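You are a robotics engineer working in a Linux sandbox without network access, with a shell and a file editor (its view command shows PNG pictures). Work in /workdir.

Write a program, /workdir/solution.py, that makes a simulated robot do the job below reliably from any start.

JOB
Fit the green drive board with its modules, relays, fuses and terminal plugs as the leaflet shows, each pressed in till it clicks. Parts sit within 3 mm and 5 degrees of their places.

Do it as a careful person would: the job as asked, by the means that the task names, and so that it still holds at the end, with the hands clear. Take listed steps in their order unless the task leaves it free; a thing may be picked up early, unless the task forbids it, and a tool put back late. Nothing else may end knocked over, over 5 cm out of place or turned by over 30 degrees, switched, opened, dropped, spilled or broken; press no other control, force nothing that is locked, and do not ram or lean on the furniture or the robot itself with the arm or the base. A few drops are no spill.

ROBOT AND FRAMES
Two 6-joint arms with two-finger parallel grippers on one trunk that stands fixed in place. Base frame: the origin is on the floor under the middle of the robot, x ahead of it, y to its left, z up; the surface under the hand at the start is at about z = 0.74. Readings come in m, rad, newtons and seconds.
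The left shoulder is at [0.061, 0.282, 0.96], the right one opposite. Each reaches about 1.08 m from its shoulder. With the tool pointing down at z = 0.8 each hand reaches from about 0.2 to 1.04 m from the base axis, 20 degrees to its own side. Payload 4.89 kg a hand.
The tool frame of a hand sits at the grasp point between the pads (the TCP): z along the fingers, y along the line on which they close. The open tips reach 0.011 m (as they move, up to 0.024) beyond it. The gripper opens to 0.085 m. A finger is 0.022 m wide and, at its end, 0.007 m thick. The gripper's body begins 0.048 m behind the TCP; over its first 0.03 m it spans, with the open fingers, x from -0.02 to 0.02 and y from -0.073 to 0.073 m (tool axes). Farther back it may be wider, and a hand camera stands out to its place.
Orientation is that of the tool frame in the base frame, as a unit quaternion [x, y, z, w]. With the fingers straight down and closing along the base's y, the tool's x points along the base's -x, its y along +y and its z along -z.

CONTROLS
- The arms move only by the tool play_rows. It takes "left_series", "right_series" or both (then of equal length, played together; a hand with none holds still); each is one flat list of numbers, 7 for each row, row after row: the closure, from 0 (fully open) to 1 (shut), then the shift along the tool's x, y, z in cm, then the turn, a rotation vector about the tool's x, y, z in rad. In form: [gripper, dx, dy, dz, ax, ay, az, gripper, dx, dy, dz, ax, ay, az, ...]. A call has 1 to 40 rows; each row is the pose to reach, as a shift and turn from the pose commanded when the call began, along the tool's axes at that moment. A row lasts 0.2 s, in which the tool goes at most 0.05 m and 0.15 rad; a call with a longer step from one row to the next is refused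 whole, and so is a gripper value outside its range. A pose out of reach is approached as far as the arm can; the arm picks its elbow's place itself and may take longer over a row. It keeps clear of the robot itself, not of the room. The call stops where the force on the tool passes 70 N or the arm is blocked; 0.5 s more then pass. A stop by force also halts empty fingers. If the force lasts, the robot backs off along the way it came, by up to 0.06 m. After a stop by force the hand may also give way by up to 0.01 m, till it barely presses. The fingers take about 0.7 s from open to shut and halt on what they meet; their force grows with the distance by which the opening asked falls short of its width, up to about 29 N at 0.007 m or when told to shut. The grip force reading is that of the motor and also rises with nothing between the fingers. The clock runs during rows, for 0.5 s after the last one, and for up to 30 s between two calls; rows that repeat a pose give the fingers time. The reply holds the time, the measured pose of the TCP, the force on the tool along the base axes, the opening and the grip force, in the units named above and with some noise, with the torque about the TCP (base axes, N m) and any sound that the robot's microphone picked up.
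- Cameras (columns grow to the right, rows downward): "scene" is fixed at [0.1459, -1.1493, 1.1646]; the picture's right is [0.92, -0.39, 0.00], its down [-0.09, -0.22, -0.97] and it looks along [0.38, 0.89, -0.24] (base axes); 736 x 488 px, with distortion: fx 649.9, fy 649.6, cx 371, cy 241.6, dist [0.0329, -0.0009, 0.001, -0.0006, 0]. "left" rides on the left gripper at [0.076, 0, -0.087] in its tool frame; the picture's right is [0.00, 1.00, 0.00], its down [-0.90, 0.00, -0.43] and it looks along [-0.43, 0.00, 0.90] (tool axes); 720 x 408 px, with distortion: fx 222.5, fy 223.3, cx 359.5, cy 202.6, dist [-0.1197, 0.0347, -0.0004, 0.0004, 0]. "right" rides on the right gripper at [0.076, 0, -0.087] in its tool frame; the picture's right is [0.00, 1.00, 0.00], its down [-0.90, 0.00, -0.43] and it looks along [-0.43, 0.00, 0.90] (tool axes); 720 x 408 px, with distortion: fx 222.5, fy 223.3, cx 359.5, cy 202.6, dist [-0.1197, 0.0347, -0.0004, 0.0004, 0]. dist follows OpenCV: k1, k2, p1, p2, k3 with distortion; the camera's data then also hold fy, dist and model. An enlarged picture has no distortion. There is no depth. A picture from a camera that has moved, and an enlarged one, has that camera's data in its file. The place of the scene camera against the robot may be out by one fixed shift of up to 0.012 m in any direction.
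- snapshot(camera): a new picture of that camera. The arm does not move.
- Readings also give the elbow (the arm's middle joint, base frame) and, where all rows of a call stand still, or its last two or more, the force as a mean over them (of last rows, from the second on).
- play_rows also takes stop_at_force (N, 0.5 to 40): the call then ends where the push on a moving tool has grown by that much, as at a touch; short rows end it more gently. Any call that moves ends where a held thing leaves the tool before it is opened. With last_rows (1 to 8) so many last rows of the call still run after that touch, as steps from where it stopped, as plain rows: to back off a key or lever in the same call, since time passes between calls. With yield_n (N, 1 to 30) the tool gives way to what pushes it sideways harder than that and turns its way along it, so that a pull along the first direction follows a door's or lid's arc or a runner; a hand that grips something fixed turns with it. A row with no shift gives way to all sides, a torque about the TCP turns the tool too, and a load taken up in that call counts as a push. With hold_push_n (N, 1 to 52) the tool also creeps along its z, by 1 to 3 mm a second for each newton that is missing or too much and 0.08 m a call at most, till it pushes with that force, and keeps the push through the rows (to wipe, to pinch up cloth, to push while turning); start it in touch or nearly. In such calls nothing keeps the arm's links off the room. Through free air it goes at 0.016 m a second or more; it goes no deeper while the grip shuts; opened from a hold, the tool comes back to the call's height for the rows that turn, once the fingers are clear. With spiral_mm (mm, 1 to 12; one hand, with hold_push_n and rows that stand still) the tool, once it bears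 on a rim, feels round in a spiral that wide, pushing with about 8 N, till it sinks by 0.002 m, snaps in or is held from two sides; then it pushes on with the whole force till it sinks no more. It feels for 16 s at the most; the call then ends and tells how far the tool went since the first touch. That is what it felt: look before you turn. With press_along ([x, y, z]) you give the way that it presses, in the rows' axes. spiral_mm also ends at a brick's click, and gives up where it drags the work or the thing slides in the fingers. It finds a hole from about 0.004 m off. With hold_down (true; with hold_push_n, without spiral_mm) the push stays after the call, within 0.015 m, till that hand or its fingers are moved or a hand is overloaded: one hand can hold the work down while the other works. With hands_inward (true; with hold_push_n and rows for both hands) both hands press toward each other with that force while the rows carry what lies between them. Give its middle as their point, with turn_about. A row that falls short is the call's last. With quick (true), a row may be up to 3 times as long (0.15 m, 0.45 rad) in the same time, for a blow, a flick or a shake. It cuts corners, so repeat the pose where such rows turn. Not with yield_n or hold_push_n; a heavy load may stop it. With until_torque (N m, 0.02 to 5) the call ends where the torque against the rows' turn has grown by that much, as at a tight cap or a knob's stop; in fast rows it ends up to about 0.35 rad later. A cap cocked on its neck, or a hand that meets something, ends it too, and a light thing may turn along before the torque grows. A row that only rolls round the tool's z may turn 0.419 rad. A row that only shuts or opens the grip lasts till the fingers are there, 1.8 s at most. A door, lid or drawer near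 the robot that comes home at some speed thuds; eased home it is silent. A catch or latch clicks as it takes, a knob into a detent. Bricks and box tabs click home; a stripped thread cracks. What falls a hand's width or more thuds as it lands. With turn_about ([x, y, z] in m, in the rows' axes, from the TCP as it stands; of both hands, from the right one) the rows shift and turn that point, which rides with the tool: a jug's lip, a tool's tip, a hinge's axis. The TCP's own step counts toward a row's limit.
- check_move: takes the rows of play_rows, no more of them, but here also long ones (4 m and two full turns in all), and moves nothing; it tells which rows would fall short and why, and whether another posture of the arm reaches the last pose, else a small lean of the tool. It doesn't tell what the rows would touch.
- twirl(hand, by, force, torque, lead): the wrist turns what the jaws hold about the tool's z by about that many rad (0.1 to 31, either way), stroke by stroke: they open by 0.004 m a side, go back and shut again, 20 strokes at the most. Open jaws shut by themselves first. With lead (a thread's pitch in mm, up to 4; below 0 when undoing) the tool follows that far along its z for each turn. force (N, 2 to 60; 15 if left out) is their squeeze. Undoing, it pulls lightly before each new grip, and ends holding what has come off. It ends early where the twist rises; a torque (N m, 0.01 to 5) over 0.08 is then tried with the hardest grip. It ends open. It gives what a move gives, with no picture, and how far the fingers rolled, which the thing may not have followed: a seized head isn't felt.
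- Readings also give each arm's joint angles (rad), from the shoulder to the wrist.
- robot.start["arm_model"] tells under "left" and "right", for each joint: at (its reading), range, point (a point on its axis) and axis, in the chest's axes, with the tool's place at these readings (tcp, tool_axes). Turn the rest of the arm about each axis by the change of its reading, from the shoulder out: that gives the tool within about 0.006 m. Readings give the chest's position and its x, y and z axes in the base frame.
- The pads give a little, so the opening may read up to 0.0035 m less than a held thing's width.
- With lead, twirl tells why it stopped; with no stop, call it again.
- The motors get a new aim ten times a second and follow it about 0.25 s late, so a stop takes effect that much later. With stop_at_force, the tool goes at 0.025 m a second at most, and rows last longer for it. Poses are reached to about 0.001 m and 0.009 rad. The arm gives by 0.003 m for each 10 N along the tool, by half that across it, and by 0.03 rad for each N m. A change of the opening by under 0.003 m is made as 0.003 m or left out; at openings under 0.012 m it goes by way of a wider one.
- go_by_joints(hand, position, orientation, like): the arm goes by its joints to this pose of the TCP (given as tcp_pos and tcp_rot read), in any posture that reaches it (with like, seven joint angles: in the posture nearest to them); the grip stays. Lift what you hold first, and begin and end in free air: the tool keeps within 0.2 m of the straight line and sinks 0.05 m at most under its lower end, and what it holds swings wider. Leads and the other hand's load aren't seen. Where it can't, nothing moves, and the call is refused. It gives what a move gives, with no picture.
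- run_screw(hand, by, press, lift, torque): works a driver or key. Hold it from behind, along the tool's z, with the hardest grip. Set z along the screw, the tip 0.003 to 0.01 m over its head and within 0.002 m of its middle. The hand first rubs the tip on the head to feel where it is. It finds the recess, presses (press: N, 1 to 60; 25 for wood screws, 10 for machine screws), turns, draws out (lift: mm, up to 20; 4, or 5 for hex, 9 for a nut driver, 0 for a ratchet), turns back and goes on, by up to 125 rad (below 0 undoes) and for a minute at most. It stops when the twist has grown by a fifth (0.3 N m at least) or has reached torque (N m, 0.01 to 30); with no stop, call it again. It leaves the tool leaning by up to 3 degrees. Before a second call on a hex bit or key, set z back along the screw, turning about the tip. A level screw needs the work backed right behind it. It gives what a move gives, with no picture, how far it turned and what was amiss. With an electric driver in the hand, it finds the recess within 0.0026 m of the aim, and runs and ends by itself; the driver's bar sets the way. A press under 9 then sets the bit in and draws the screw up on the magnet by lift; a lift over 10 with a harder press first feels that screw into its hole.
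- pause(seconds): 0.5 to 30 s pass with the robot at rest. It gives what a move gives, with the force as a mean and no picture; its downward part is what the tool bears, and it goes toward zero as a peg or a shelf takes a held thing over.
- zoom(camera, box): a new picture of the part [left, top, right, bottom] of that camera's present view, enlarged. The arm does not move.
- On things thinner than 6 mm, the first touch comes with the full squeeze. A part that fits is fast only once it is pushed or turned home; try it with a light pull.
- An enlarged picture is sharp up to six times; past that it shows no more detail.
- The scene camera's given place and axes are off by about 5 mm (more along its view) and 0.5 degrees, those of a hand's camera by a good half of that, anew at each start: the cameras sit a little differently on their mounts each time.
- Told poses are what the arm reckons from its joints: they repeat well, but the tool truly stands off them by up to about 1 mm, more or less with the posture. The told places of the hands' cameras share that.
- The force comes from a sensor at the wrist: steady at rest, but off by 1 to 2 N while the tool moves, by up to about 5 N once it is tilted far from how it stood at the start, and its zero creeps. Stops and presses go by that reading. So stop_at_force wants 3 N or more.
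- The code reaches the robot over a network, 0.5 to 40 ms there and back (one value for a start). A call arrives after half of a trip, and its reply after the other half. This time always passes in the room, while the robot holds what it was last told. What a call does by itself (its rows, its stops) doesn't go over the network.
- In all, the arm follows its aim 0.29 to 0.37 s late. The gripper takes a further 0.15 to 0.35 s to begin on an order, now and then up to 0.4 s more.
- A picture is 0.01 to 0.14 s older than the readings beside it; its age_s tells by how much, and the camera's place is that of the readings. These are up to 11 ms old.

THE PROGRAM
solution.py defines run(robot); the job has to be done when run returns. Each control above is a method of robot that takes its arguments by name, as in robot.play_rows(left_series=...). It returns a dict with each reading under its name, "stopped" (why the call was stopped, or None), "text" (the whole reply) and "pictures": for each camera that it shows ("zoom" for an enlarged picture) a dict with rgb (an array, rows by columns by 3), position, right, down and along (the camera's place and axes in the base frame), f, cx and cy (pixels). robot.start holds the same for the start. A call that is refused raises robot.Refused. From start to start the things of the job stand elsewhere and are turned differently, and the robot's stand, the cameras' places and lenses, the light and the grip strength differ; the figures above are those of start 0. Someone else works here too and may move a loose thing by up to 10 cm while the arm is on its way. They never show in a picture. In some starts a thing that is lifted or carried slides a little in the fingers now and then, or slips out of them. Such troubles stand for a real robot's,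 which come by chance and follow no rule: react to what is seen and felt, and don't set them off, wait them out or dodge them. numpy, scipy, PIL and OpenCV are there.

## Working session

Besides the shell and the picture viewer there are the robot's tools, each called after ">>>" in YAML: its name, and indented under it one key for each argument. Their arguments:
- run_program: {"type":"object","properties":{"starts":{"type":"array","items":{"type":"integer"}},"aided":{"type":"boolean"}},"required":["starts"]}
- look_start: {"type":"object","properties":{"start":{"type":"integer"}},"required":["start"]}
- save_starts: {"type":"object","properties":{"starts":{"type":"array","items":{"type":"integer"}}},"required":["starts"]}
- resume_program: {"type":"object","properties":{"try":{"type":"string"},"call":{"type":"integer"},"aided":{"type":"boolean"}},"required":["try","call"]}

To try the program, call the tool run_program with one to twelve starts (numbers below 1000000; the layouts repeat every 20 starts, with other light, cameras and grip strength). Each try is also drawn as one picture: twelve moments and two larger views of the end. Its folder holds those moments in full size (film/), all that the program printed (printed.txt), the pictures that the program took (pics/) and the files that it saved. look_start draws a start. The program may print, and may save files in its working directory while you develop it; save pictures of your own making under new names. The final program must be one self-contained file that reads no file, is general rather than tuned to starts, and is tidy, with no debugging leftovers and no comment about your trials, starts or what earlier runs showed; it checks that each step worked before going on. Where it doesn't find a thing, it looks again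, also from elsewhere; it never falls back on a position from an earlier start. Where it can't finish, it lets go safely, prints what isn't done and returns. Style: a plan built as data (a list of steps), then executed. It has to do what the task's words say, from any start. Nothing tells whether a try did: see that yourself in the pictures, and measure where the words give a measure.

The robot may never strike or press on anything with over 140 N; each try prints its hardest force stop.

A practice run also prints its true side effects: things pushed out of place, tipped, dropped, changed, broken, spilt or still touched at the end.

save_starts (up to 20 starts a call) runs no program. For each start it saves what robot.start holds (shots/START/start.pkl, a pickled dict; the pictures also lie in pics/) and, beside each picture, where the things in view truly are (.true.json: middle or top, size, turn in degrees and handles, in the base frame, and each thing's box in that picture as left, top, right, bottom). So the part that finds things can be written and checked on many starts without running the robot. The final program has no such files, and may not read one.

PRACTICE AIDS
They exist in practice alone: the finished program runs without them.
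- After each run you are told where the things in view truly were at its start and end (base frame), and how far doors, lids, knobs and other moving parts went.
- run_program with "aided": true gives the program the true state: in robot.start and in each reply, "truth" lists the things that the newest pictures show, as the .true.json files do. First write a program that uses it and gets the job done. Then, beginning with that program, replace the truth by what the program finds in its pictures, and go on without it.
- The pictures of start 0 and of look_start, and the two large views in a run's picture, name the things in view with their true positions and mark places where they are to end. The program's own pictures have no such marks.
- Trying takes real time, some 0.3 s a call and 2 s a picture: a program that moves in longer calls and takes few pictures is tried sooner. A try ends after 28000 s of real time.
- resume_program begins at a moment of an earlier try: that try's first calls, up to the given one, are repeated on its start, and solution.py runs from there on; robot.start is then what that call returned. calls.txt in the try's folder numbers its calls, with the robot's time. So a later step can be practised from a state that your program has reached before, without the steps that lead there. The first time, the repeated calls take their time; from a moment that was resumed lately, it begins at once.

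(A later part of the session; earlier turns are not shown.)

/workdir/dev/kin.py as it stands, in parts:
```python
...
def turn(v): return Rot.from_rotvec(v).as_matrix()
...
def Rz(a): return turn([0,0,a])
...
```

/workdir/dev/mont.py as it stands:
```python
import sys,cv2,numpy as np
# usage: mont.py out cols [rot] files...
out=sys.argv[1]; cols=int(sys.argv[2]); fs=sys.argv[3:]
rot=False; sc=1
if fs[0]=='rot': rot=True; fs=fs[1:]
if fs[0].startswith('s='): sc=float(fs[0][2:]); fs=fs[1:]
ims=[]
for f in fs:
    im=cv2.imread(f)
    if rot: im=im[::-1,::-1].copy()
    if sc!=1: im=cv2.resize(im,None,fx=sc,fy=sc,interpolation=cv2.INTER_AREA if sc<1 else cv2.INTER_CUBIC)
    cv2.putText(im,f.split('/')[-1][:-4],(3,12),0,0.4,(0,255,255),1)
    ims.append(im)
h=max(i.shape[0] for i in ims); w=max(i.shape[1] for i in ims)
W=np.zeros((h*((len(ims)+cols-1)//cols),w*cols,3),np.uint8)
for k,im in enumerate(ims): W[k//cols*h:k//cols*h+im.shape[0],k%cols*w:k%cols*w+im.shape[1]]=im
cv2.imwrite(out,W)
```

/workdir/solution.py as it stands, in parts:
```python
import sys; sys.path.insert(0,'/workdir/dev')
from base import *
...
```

View /tmp/a.png

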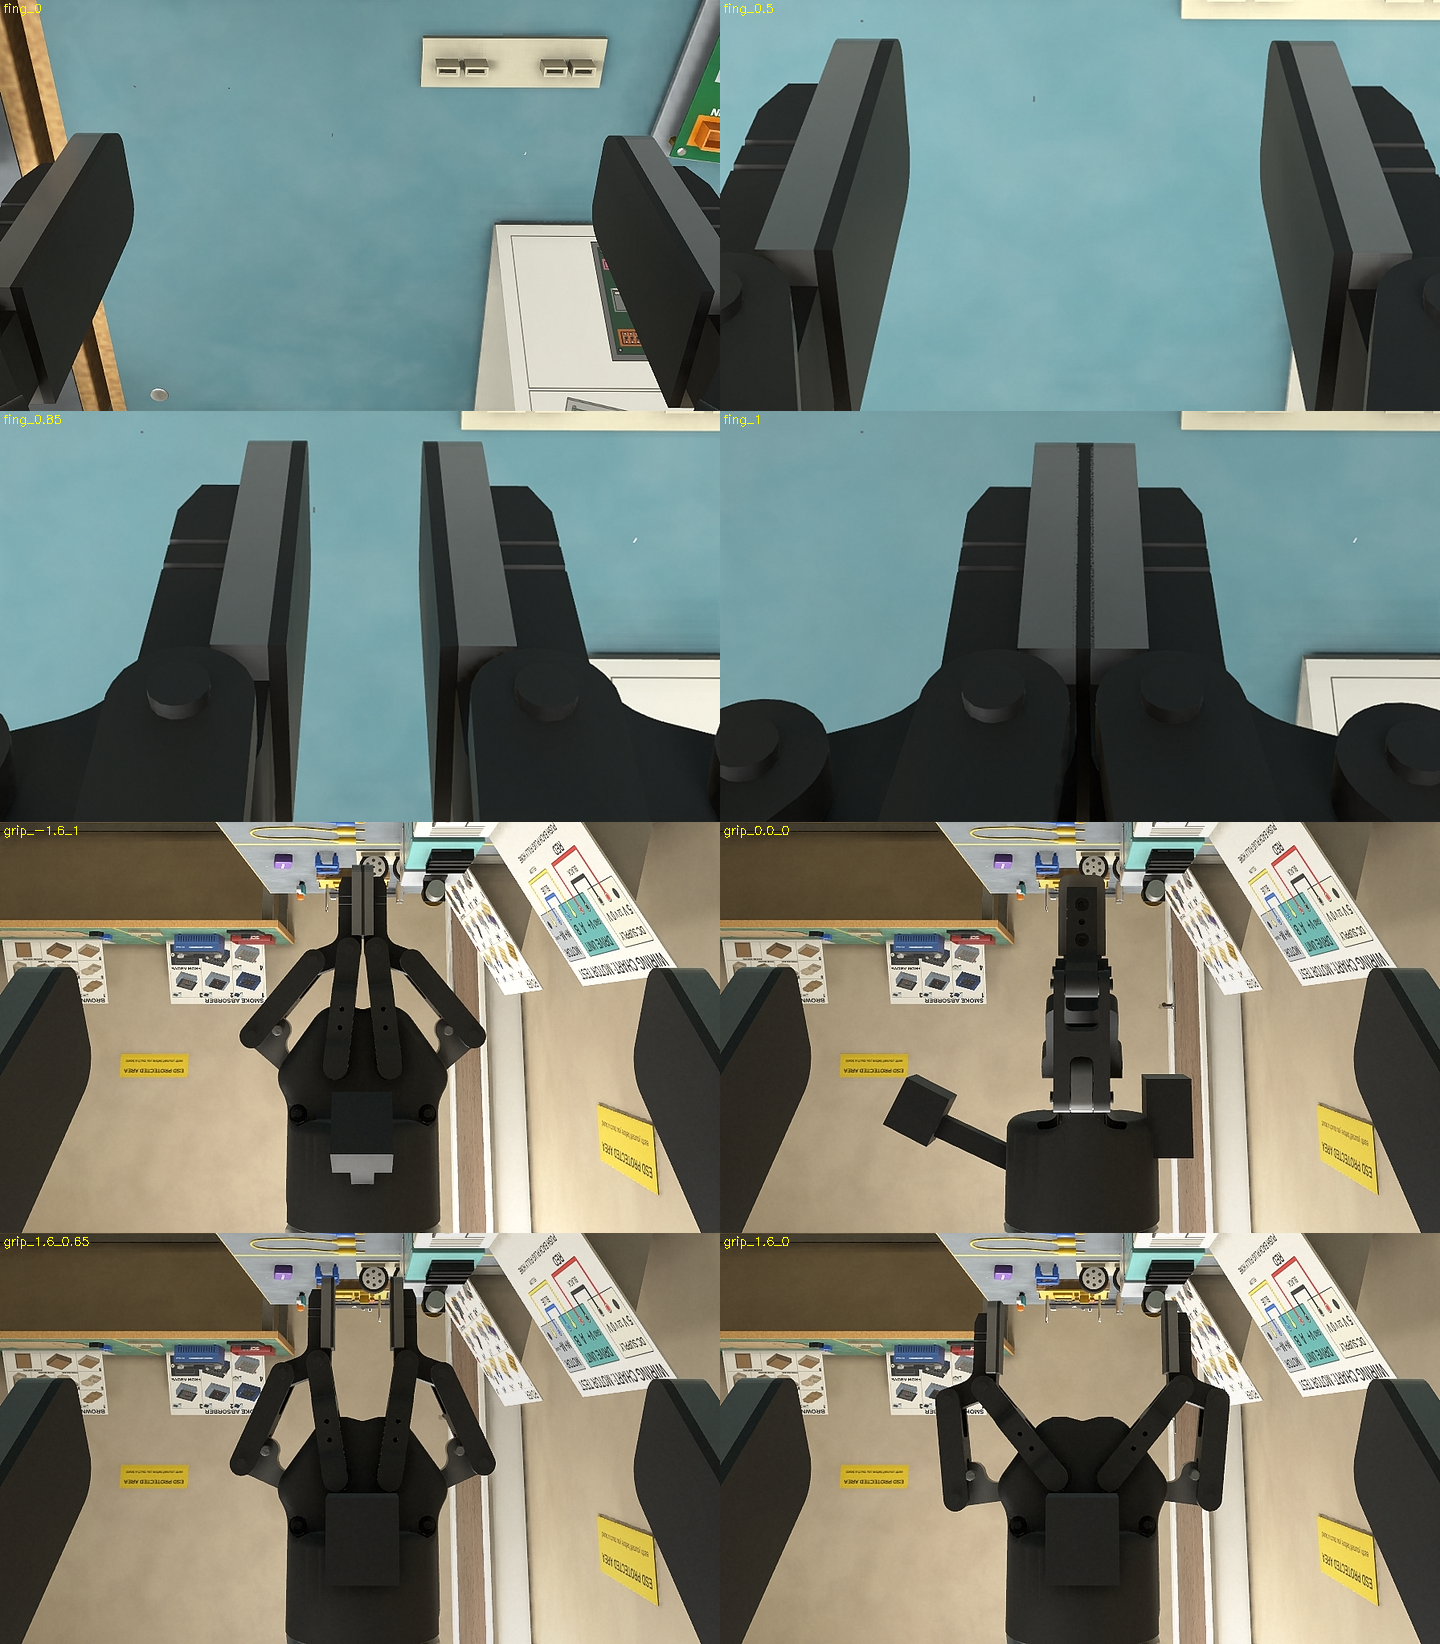

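View /tmp/b.png

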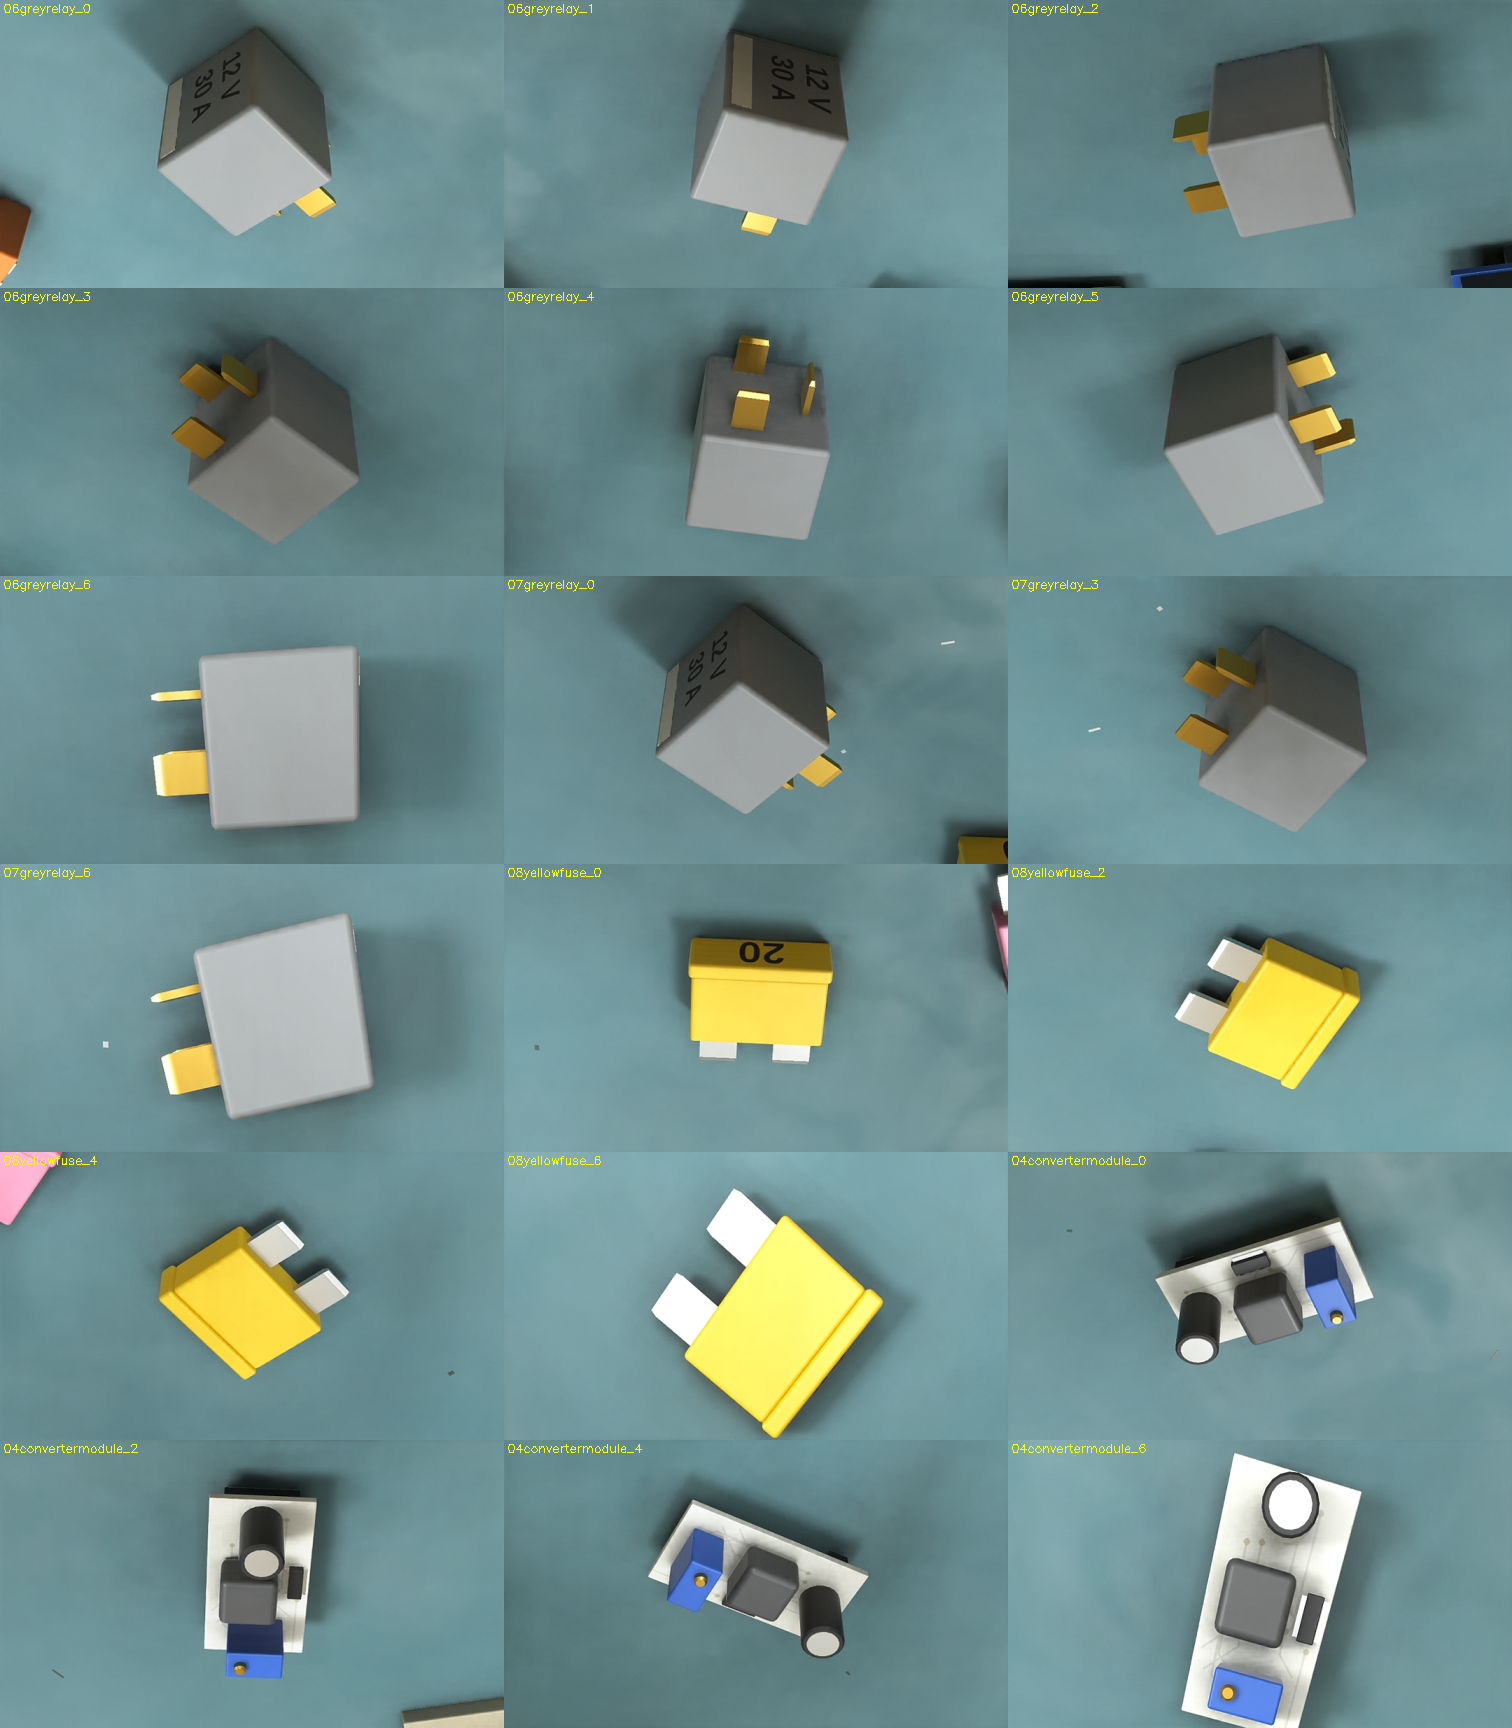

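```bash
cd /workdir/runs/005_start8; python3 ../../dev/mont.py /tmp/b.png 3 s=0.7 10*.png 12*_[1-6].png 05*_[0246].png 13*_[0236].png
```

```text
(no output)
```

View /tmp/b.png

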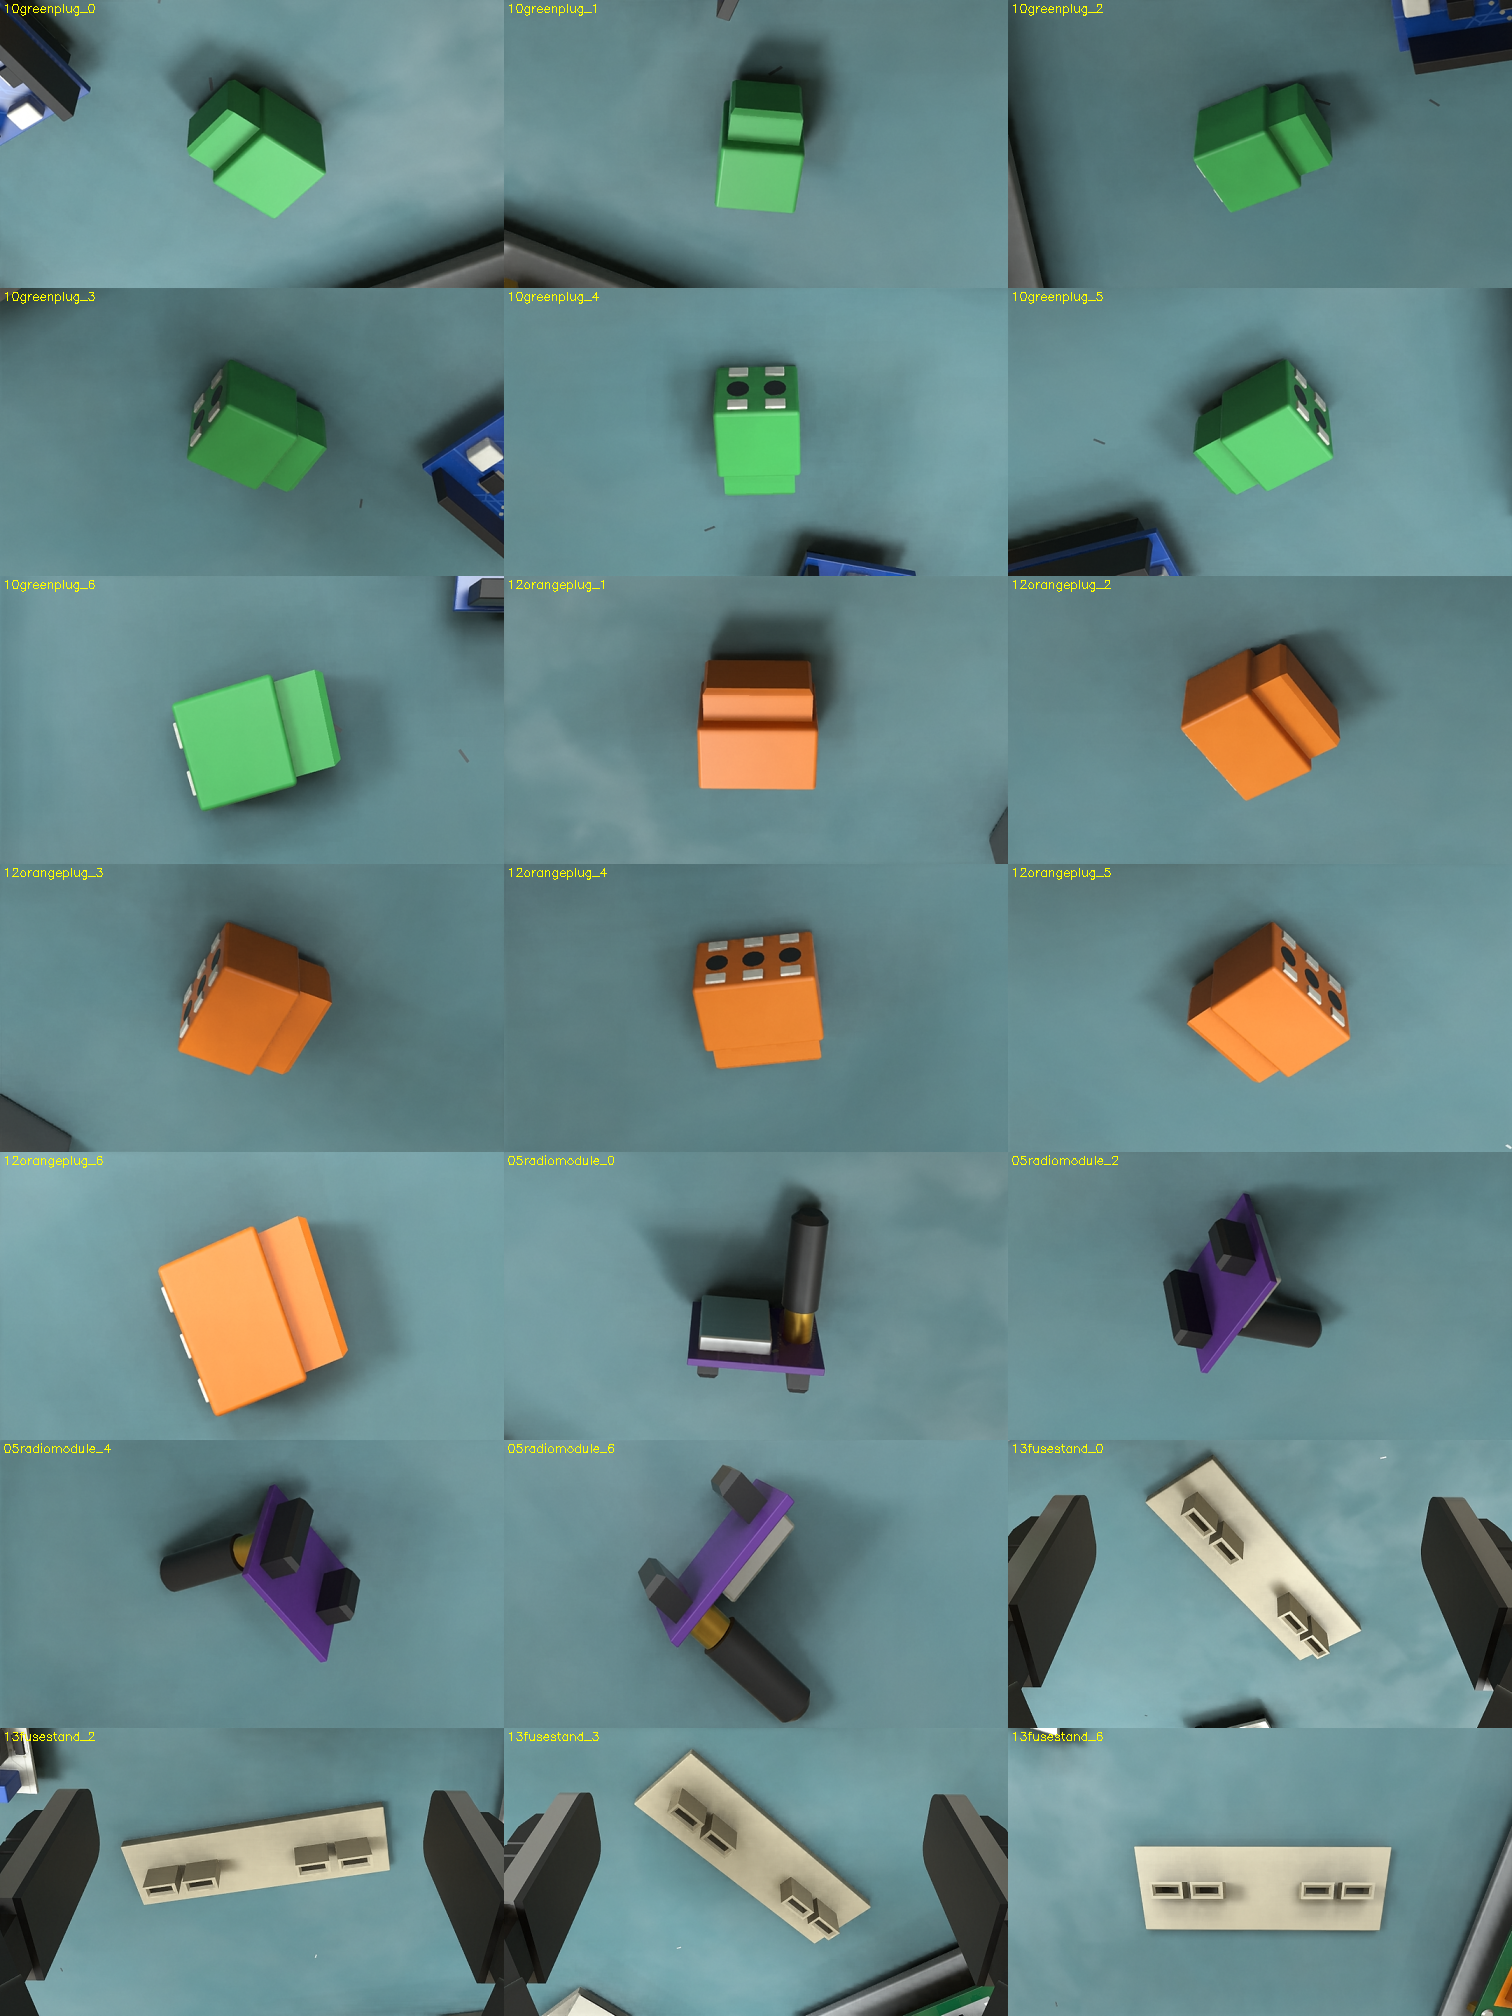

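```bash
cd /workdir; cat > dev/rect.py <<'EOF'
import sys; sys.path.insert(0,'/workdir/dev')
import pickle,numpy as np,cv2
from kin import *
def rectify(pic,R,p,z,ext,res,delta=None,grid=5,plane='xy'):
    xs=np.arange(ext[0],ext[1],res); ys=np.arange(ext[3],ext[2],-res)
    X,Y=np.meshgrid(xs,ys); Z=np.full_like(X,z)
    P=np.stack({'xy':[X,Y,Z],'xz':[X,Z,Y],'yz':[Z,X,Y]}[plane],-1)*1e-3@R.T+p
    C=np.c_[pic['right'],pic['down'],pic['along']]; c=pic['position']
    if delta is not None: c=c+C@delta[:3]; C=C@turn(delta[3:])
    v=(P-c)@C
    im=cv2.remap(pic['rgb'],(pic['f']*v[...,0]/v[...,2]+pic['cx']).astype('f4'),(pic['f']*v[...,1]/v[...,2]+pic['cy']).astype('f4'),cv2.INTER_CUBIC)[:,:,::-1].copy()
    ov=im.copy()
    for x in range(int(np.ceil(ext[0]/grid)*grid),int(ext[1]),grid):
        u=int(round((x-ext[0])/res)); cv2.line(ov,(u,0),(u,im.shape[0]),(0,255,255) if x%(2*grid)==0 else (255,255,255),1)
        if x%(2*grid)==0: cv2.putText(im,str(x),(u+2,12),0,0.4,(0,0,255),1)
    for y in range(int(np.ceil(ext[2]/grid)*grid),int(ext[3]),grid):
        u=int(round((ext[3]-y)/res)); cv2.line(ov,(0,u),(im.shape[1],u),(0,255,255) if y%(2*grid)==0 else (255,255,255),1)
        if y%(2*grid)==0: cv2.putText(im,str(y),(2,u-2),0,0.4,(0,0,255),1)
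    return cv2.addWeighted(im,0.75,ov,0.25,0)
def load(f): return pickle.load(open('/workdir/runs/'+f+'.pkl','rb'))
EOF
cat > dev/sift_cal.py <<'EOF'
from rect import *
from scipy.optimize import least_squares
pics=[load(f'005_start8/00driveboard_{j}') for j in range(7)]
R=Rz(np.radians(-98)); p=np.array([0.66,-0.005,0.74])
ims=[cv2.cvtColor(rectify(q,R,p,18,(-120,120,-80,80),0.3,grid=1000),cv2.COLOR_BGR2GRAY) for q in pics]
pts=cv2.goodFeaturesToTrack(ims[6],400,0.02,8).reshape(-1,2)
obs=[]
for j in range(6):
    a=cv2.equalizeHist(ims[6]); b=cv2.equalizeHist(ims[j])
    hp=lambda i: cv2.GaussianBlur(i.astype('f4'),(0,0),1)-cv2.GaussianBlur(i.astype('f4'),(0,0),5)
    A,B=hp(ims[6]),hp(ims[j])
    for k,(u,v) in enumerate(pts.astype(int)):
        if min(u,v)<45 or u>A.shape[1]-45 or v>A.shape[0]-45: continue
        s=cv2.matchTemplate(B[v-44:v+45,u-44:u+45],A[v-12:v+13,u-12:u+13],cv2.TM_CCOEFF_NORMED)
        _,m,_,l=cv2.minMaxLoc(s)
        if m>0.88: obs.append((j,u,v,u+l[0]-32,v+l[1]-32))
obs=np.array(obs); print(len(obs))
def world(u,v): return np.c_[-120+u*0.3,80-v*0.3,np.full(len(u),18)]*1e-3@R.T+p
def hit(pic,W,x):
    C=np.c_[pic['right'],pic['down'],pic['along']]; c=pic['position']
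    ray=(W-c)@C; c=c+C@x[:3]; ray=ray@(C@turn(x[3:6])).T
    return c+ray*((x[6]-c[2])/ray[:,2])[:,None]
def res(x):
    r=[]
    for j in range(6):
        o=obs[obs[:,0]==j]
        r.append((hit(pics[6],world(o[:,1],o[:,2]),x)-hit(pics[j],world(o[:,3],o[:,4]),x))[:,:2].ravel()*1e3)
    return np.r_[np.concatenate(r),x[:3]*300]
s=least_squares(res,[0,0,0,0,0,0,0.758],loss='cauchy',f_scale=0.3,x_scale=[1e-3]*7); print(s.x.round(5),np.median(abs(s.fun)))
im=rectify(pics[6],R,p,(s.x[6]-0.74)*1e3,(-120,120,-82,82),0.15,delta=s.x[:6]); cv2.imwrite('/tmp/a.png',im)
EOF
cd dev; python3 sift_cal.py
```

```text
1219
[ 5.3000e-04  2.4000e-04 -3.2100e-03  2.2000e-04 -3.9500e-03 -7.4400e-03
  7.5997e-01] 0.11811049386643846
```

View /tmp/a.png

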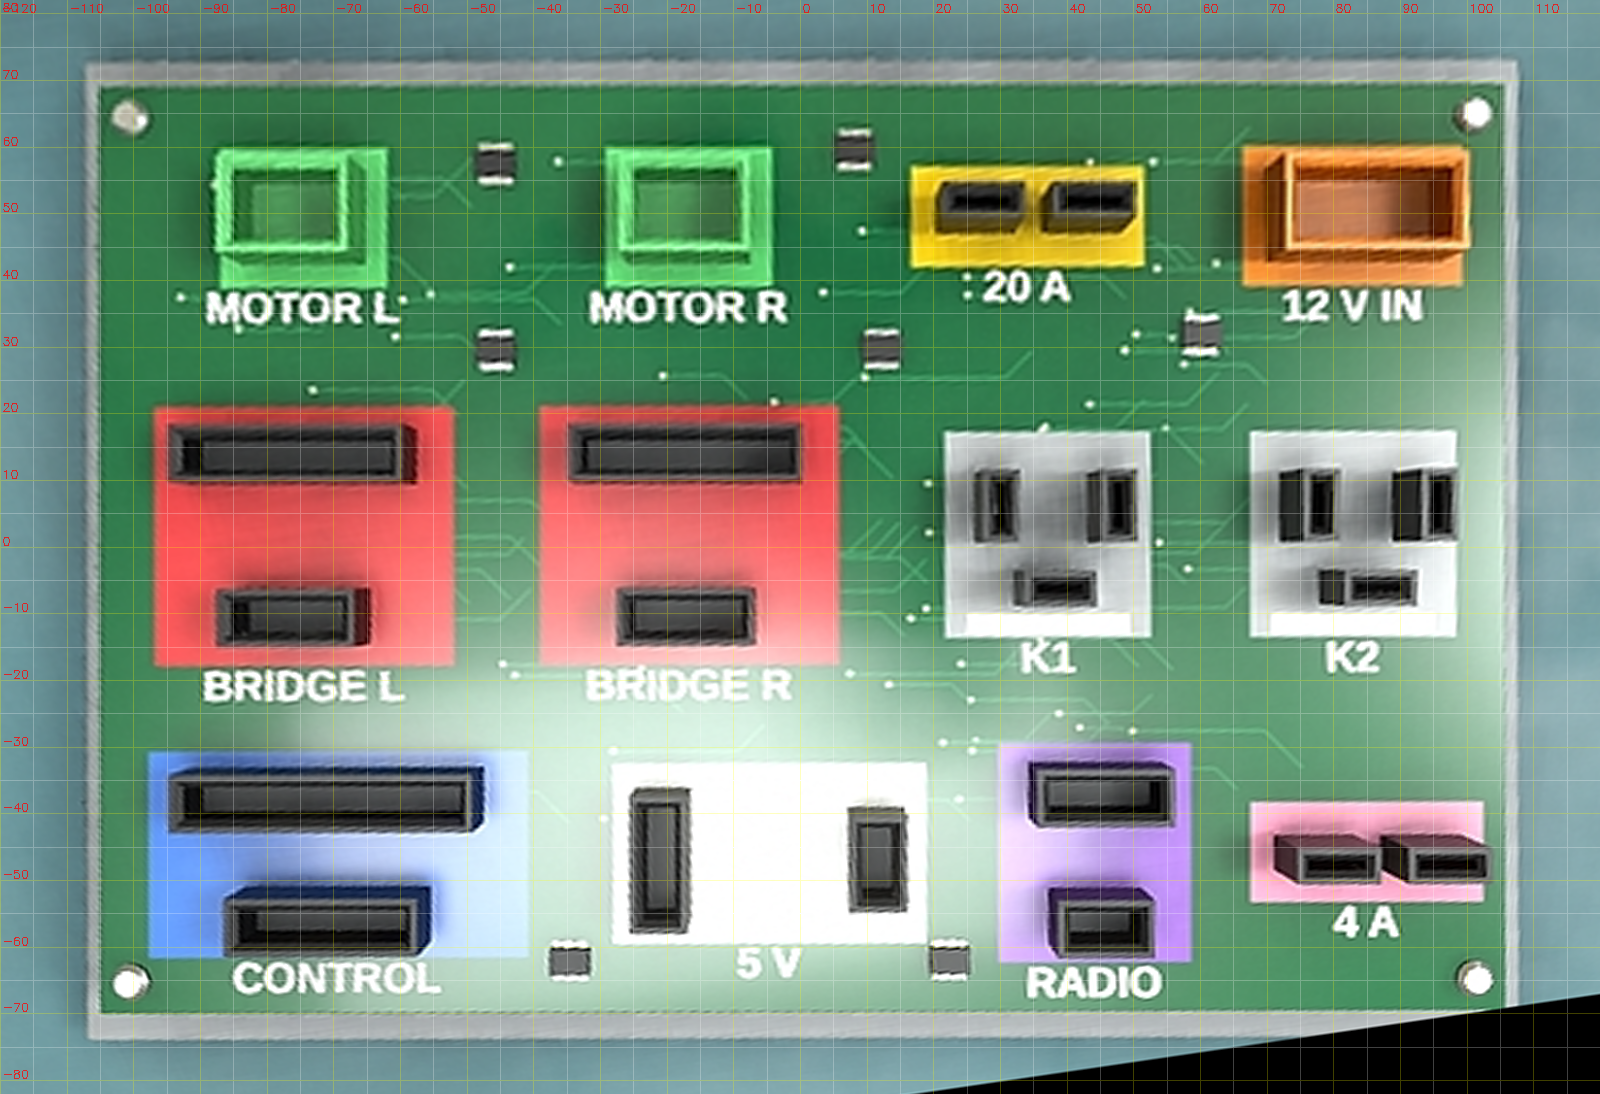

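```bash
cd /workdir/dev; cat > rough.py <<'EOF'
from rect import *
D=np.array([5.3e-4,2.4e-4,-3.21e-3,2.2e-4,-3.95e-3,-7.44e-3]); d=np.radians
T=0.741
jobs=[('02bridgemodule_6',-39,(0.509,-0.19),8),('02bridgemodule_6',-39,(0.509,-0.19),27),('03controllermodule_6',-90,(0.617,0.226),8),
('04convertermodule_6',-14,(0.588,-0.292),8),('04convertermodule_6',-14,(0.588,-0.292),19),('05radiomodule_6',48,(0.516,0.076),16),('06greyrelay_6',-86,(0.55,0.164),22),
('08yellowfuse_6',141,(0.432,-0.035),7),('10greenplug_6',15,(0.649,0.168),14),('12orangeplug_6',21,(0.47,0.176),14)]
ims=[]
for f,yaw,c,z in jobs:
    im=rectify(load('005_start8/'+f),Rz(d(yaw)),np.array([*c,T]),z,(-30,30,-22,22),0.1,delta=D); cv2.putText(im,f+f' z={z}',(30,430),0,0.5,(0,0,0),1); ims.append(im)
ims.append(rectify(load('005_start8/13fusestand_6'),Rz(d(-90)),np.array([0.66,-0.215,T]),14,(-60,60,-22,22),0.1,delta=D))
cv2.imwrite('/tmp/a.png',np.vstack([np.hstack(ims[0:3]),np.hstack(ims[3:6]),np.hstack(ims[6:9]),np.hstack(ims[9:11])]))
EOF
python3 rough.py
```

```text
(no output)
```

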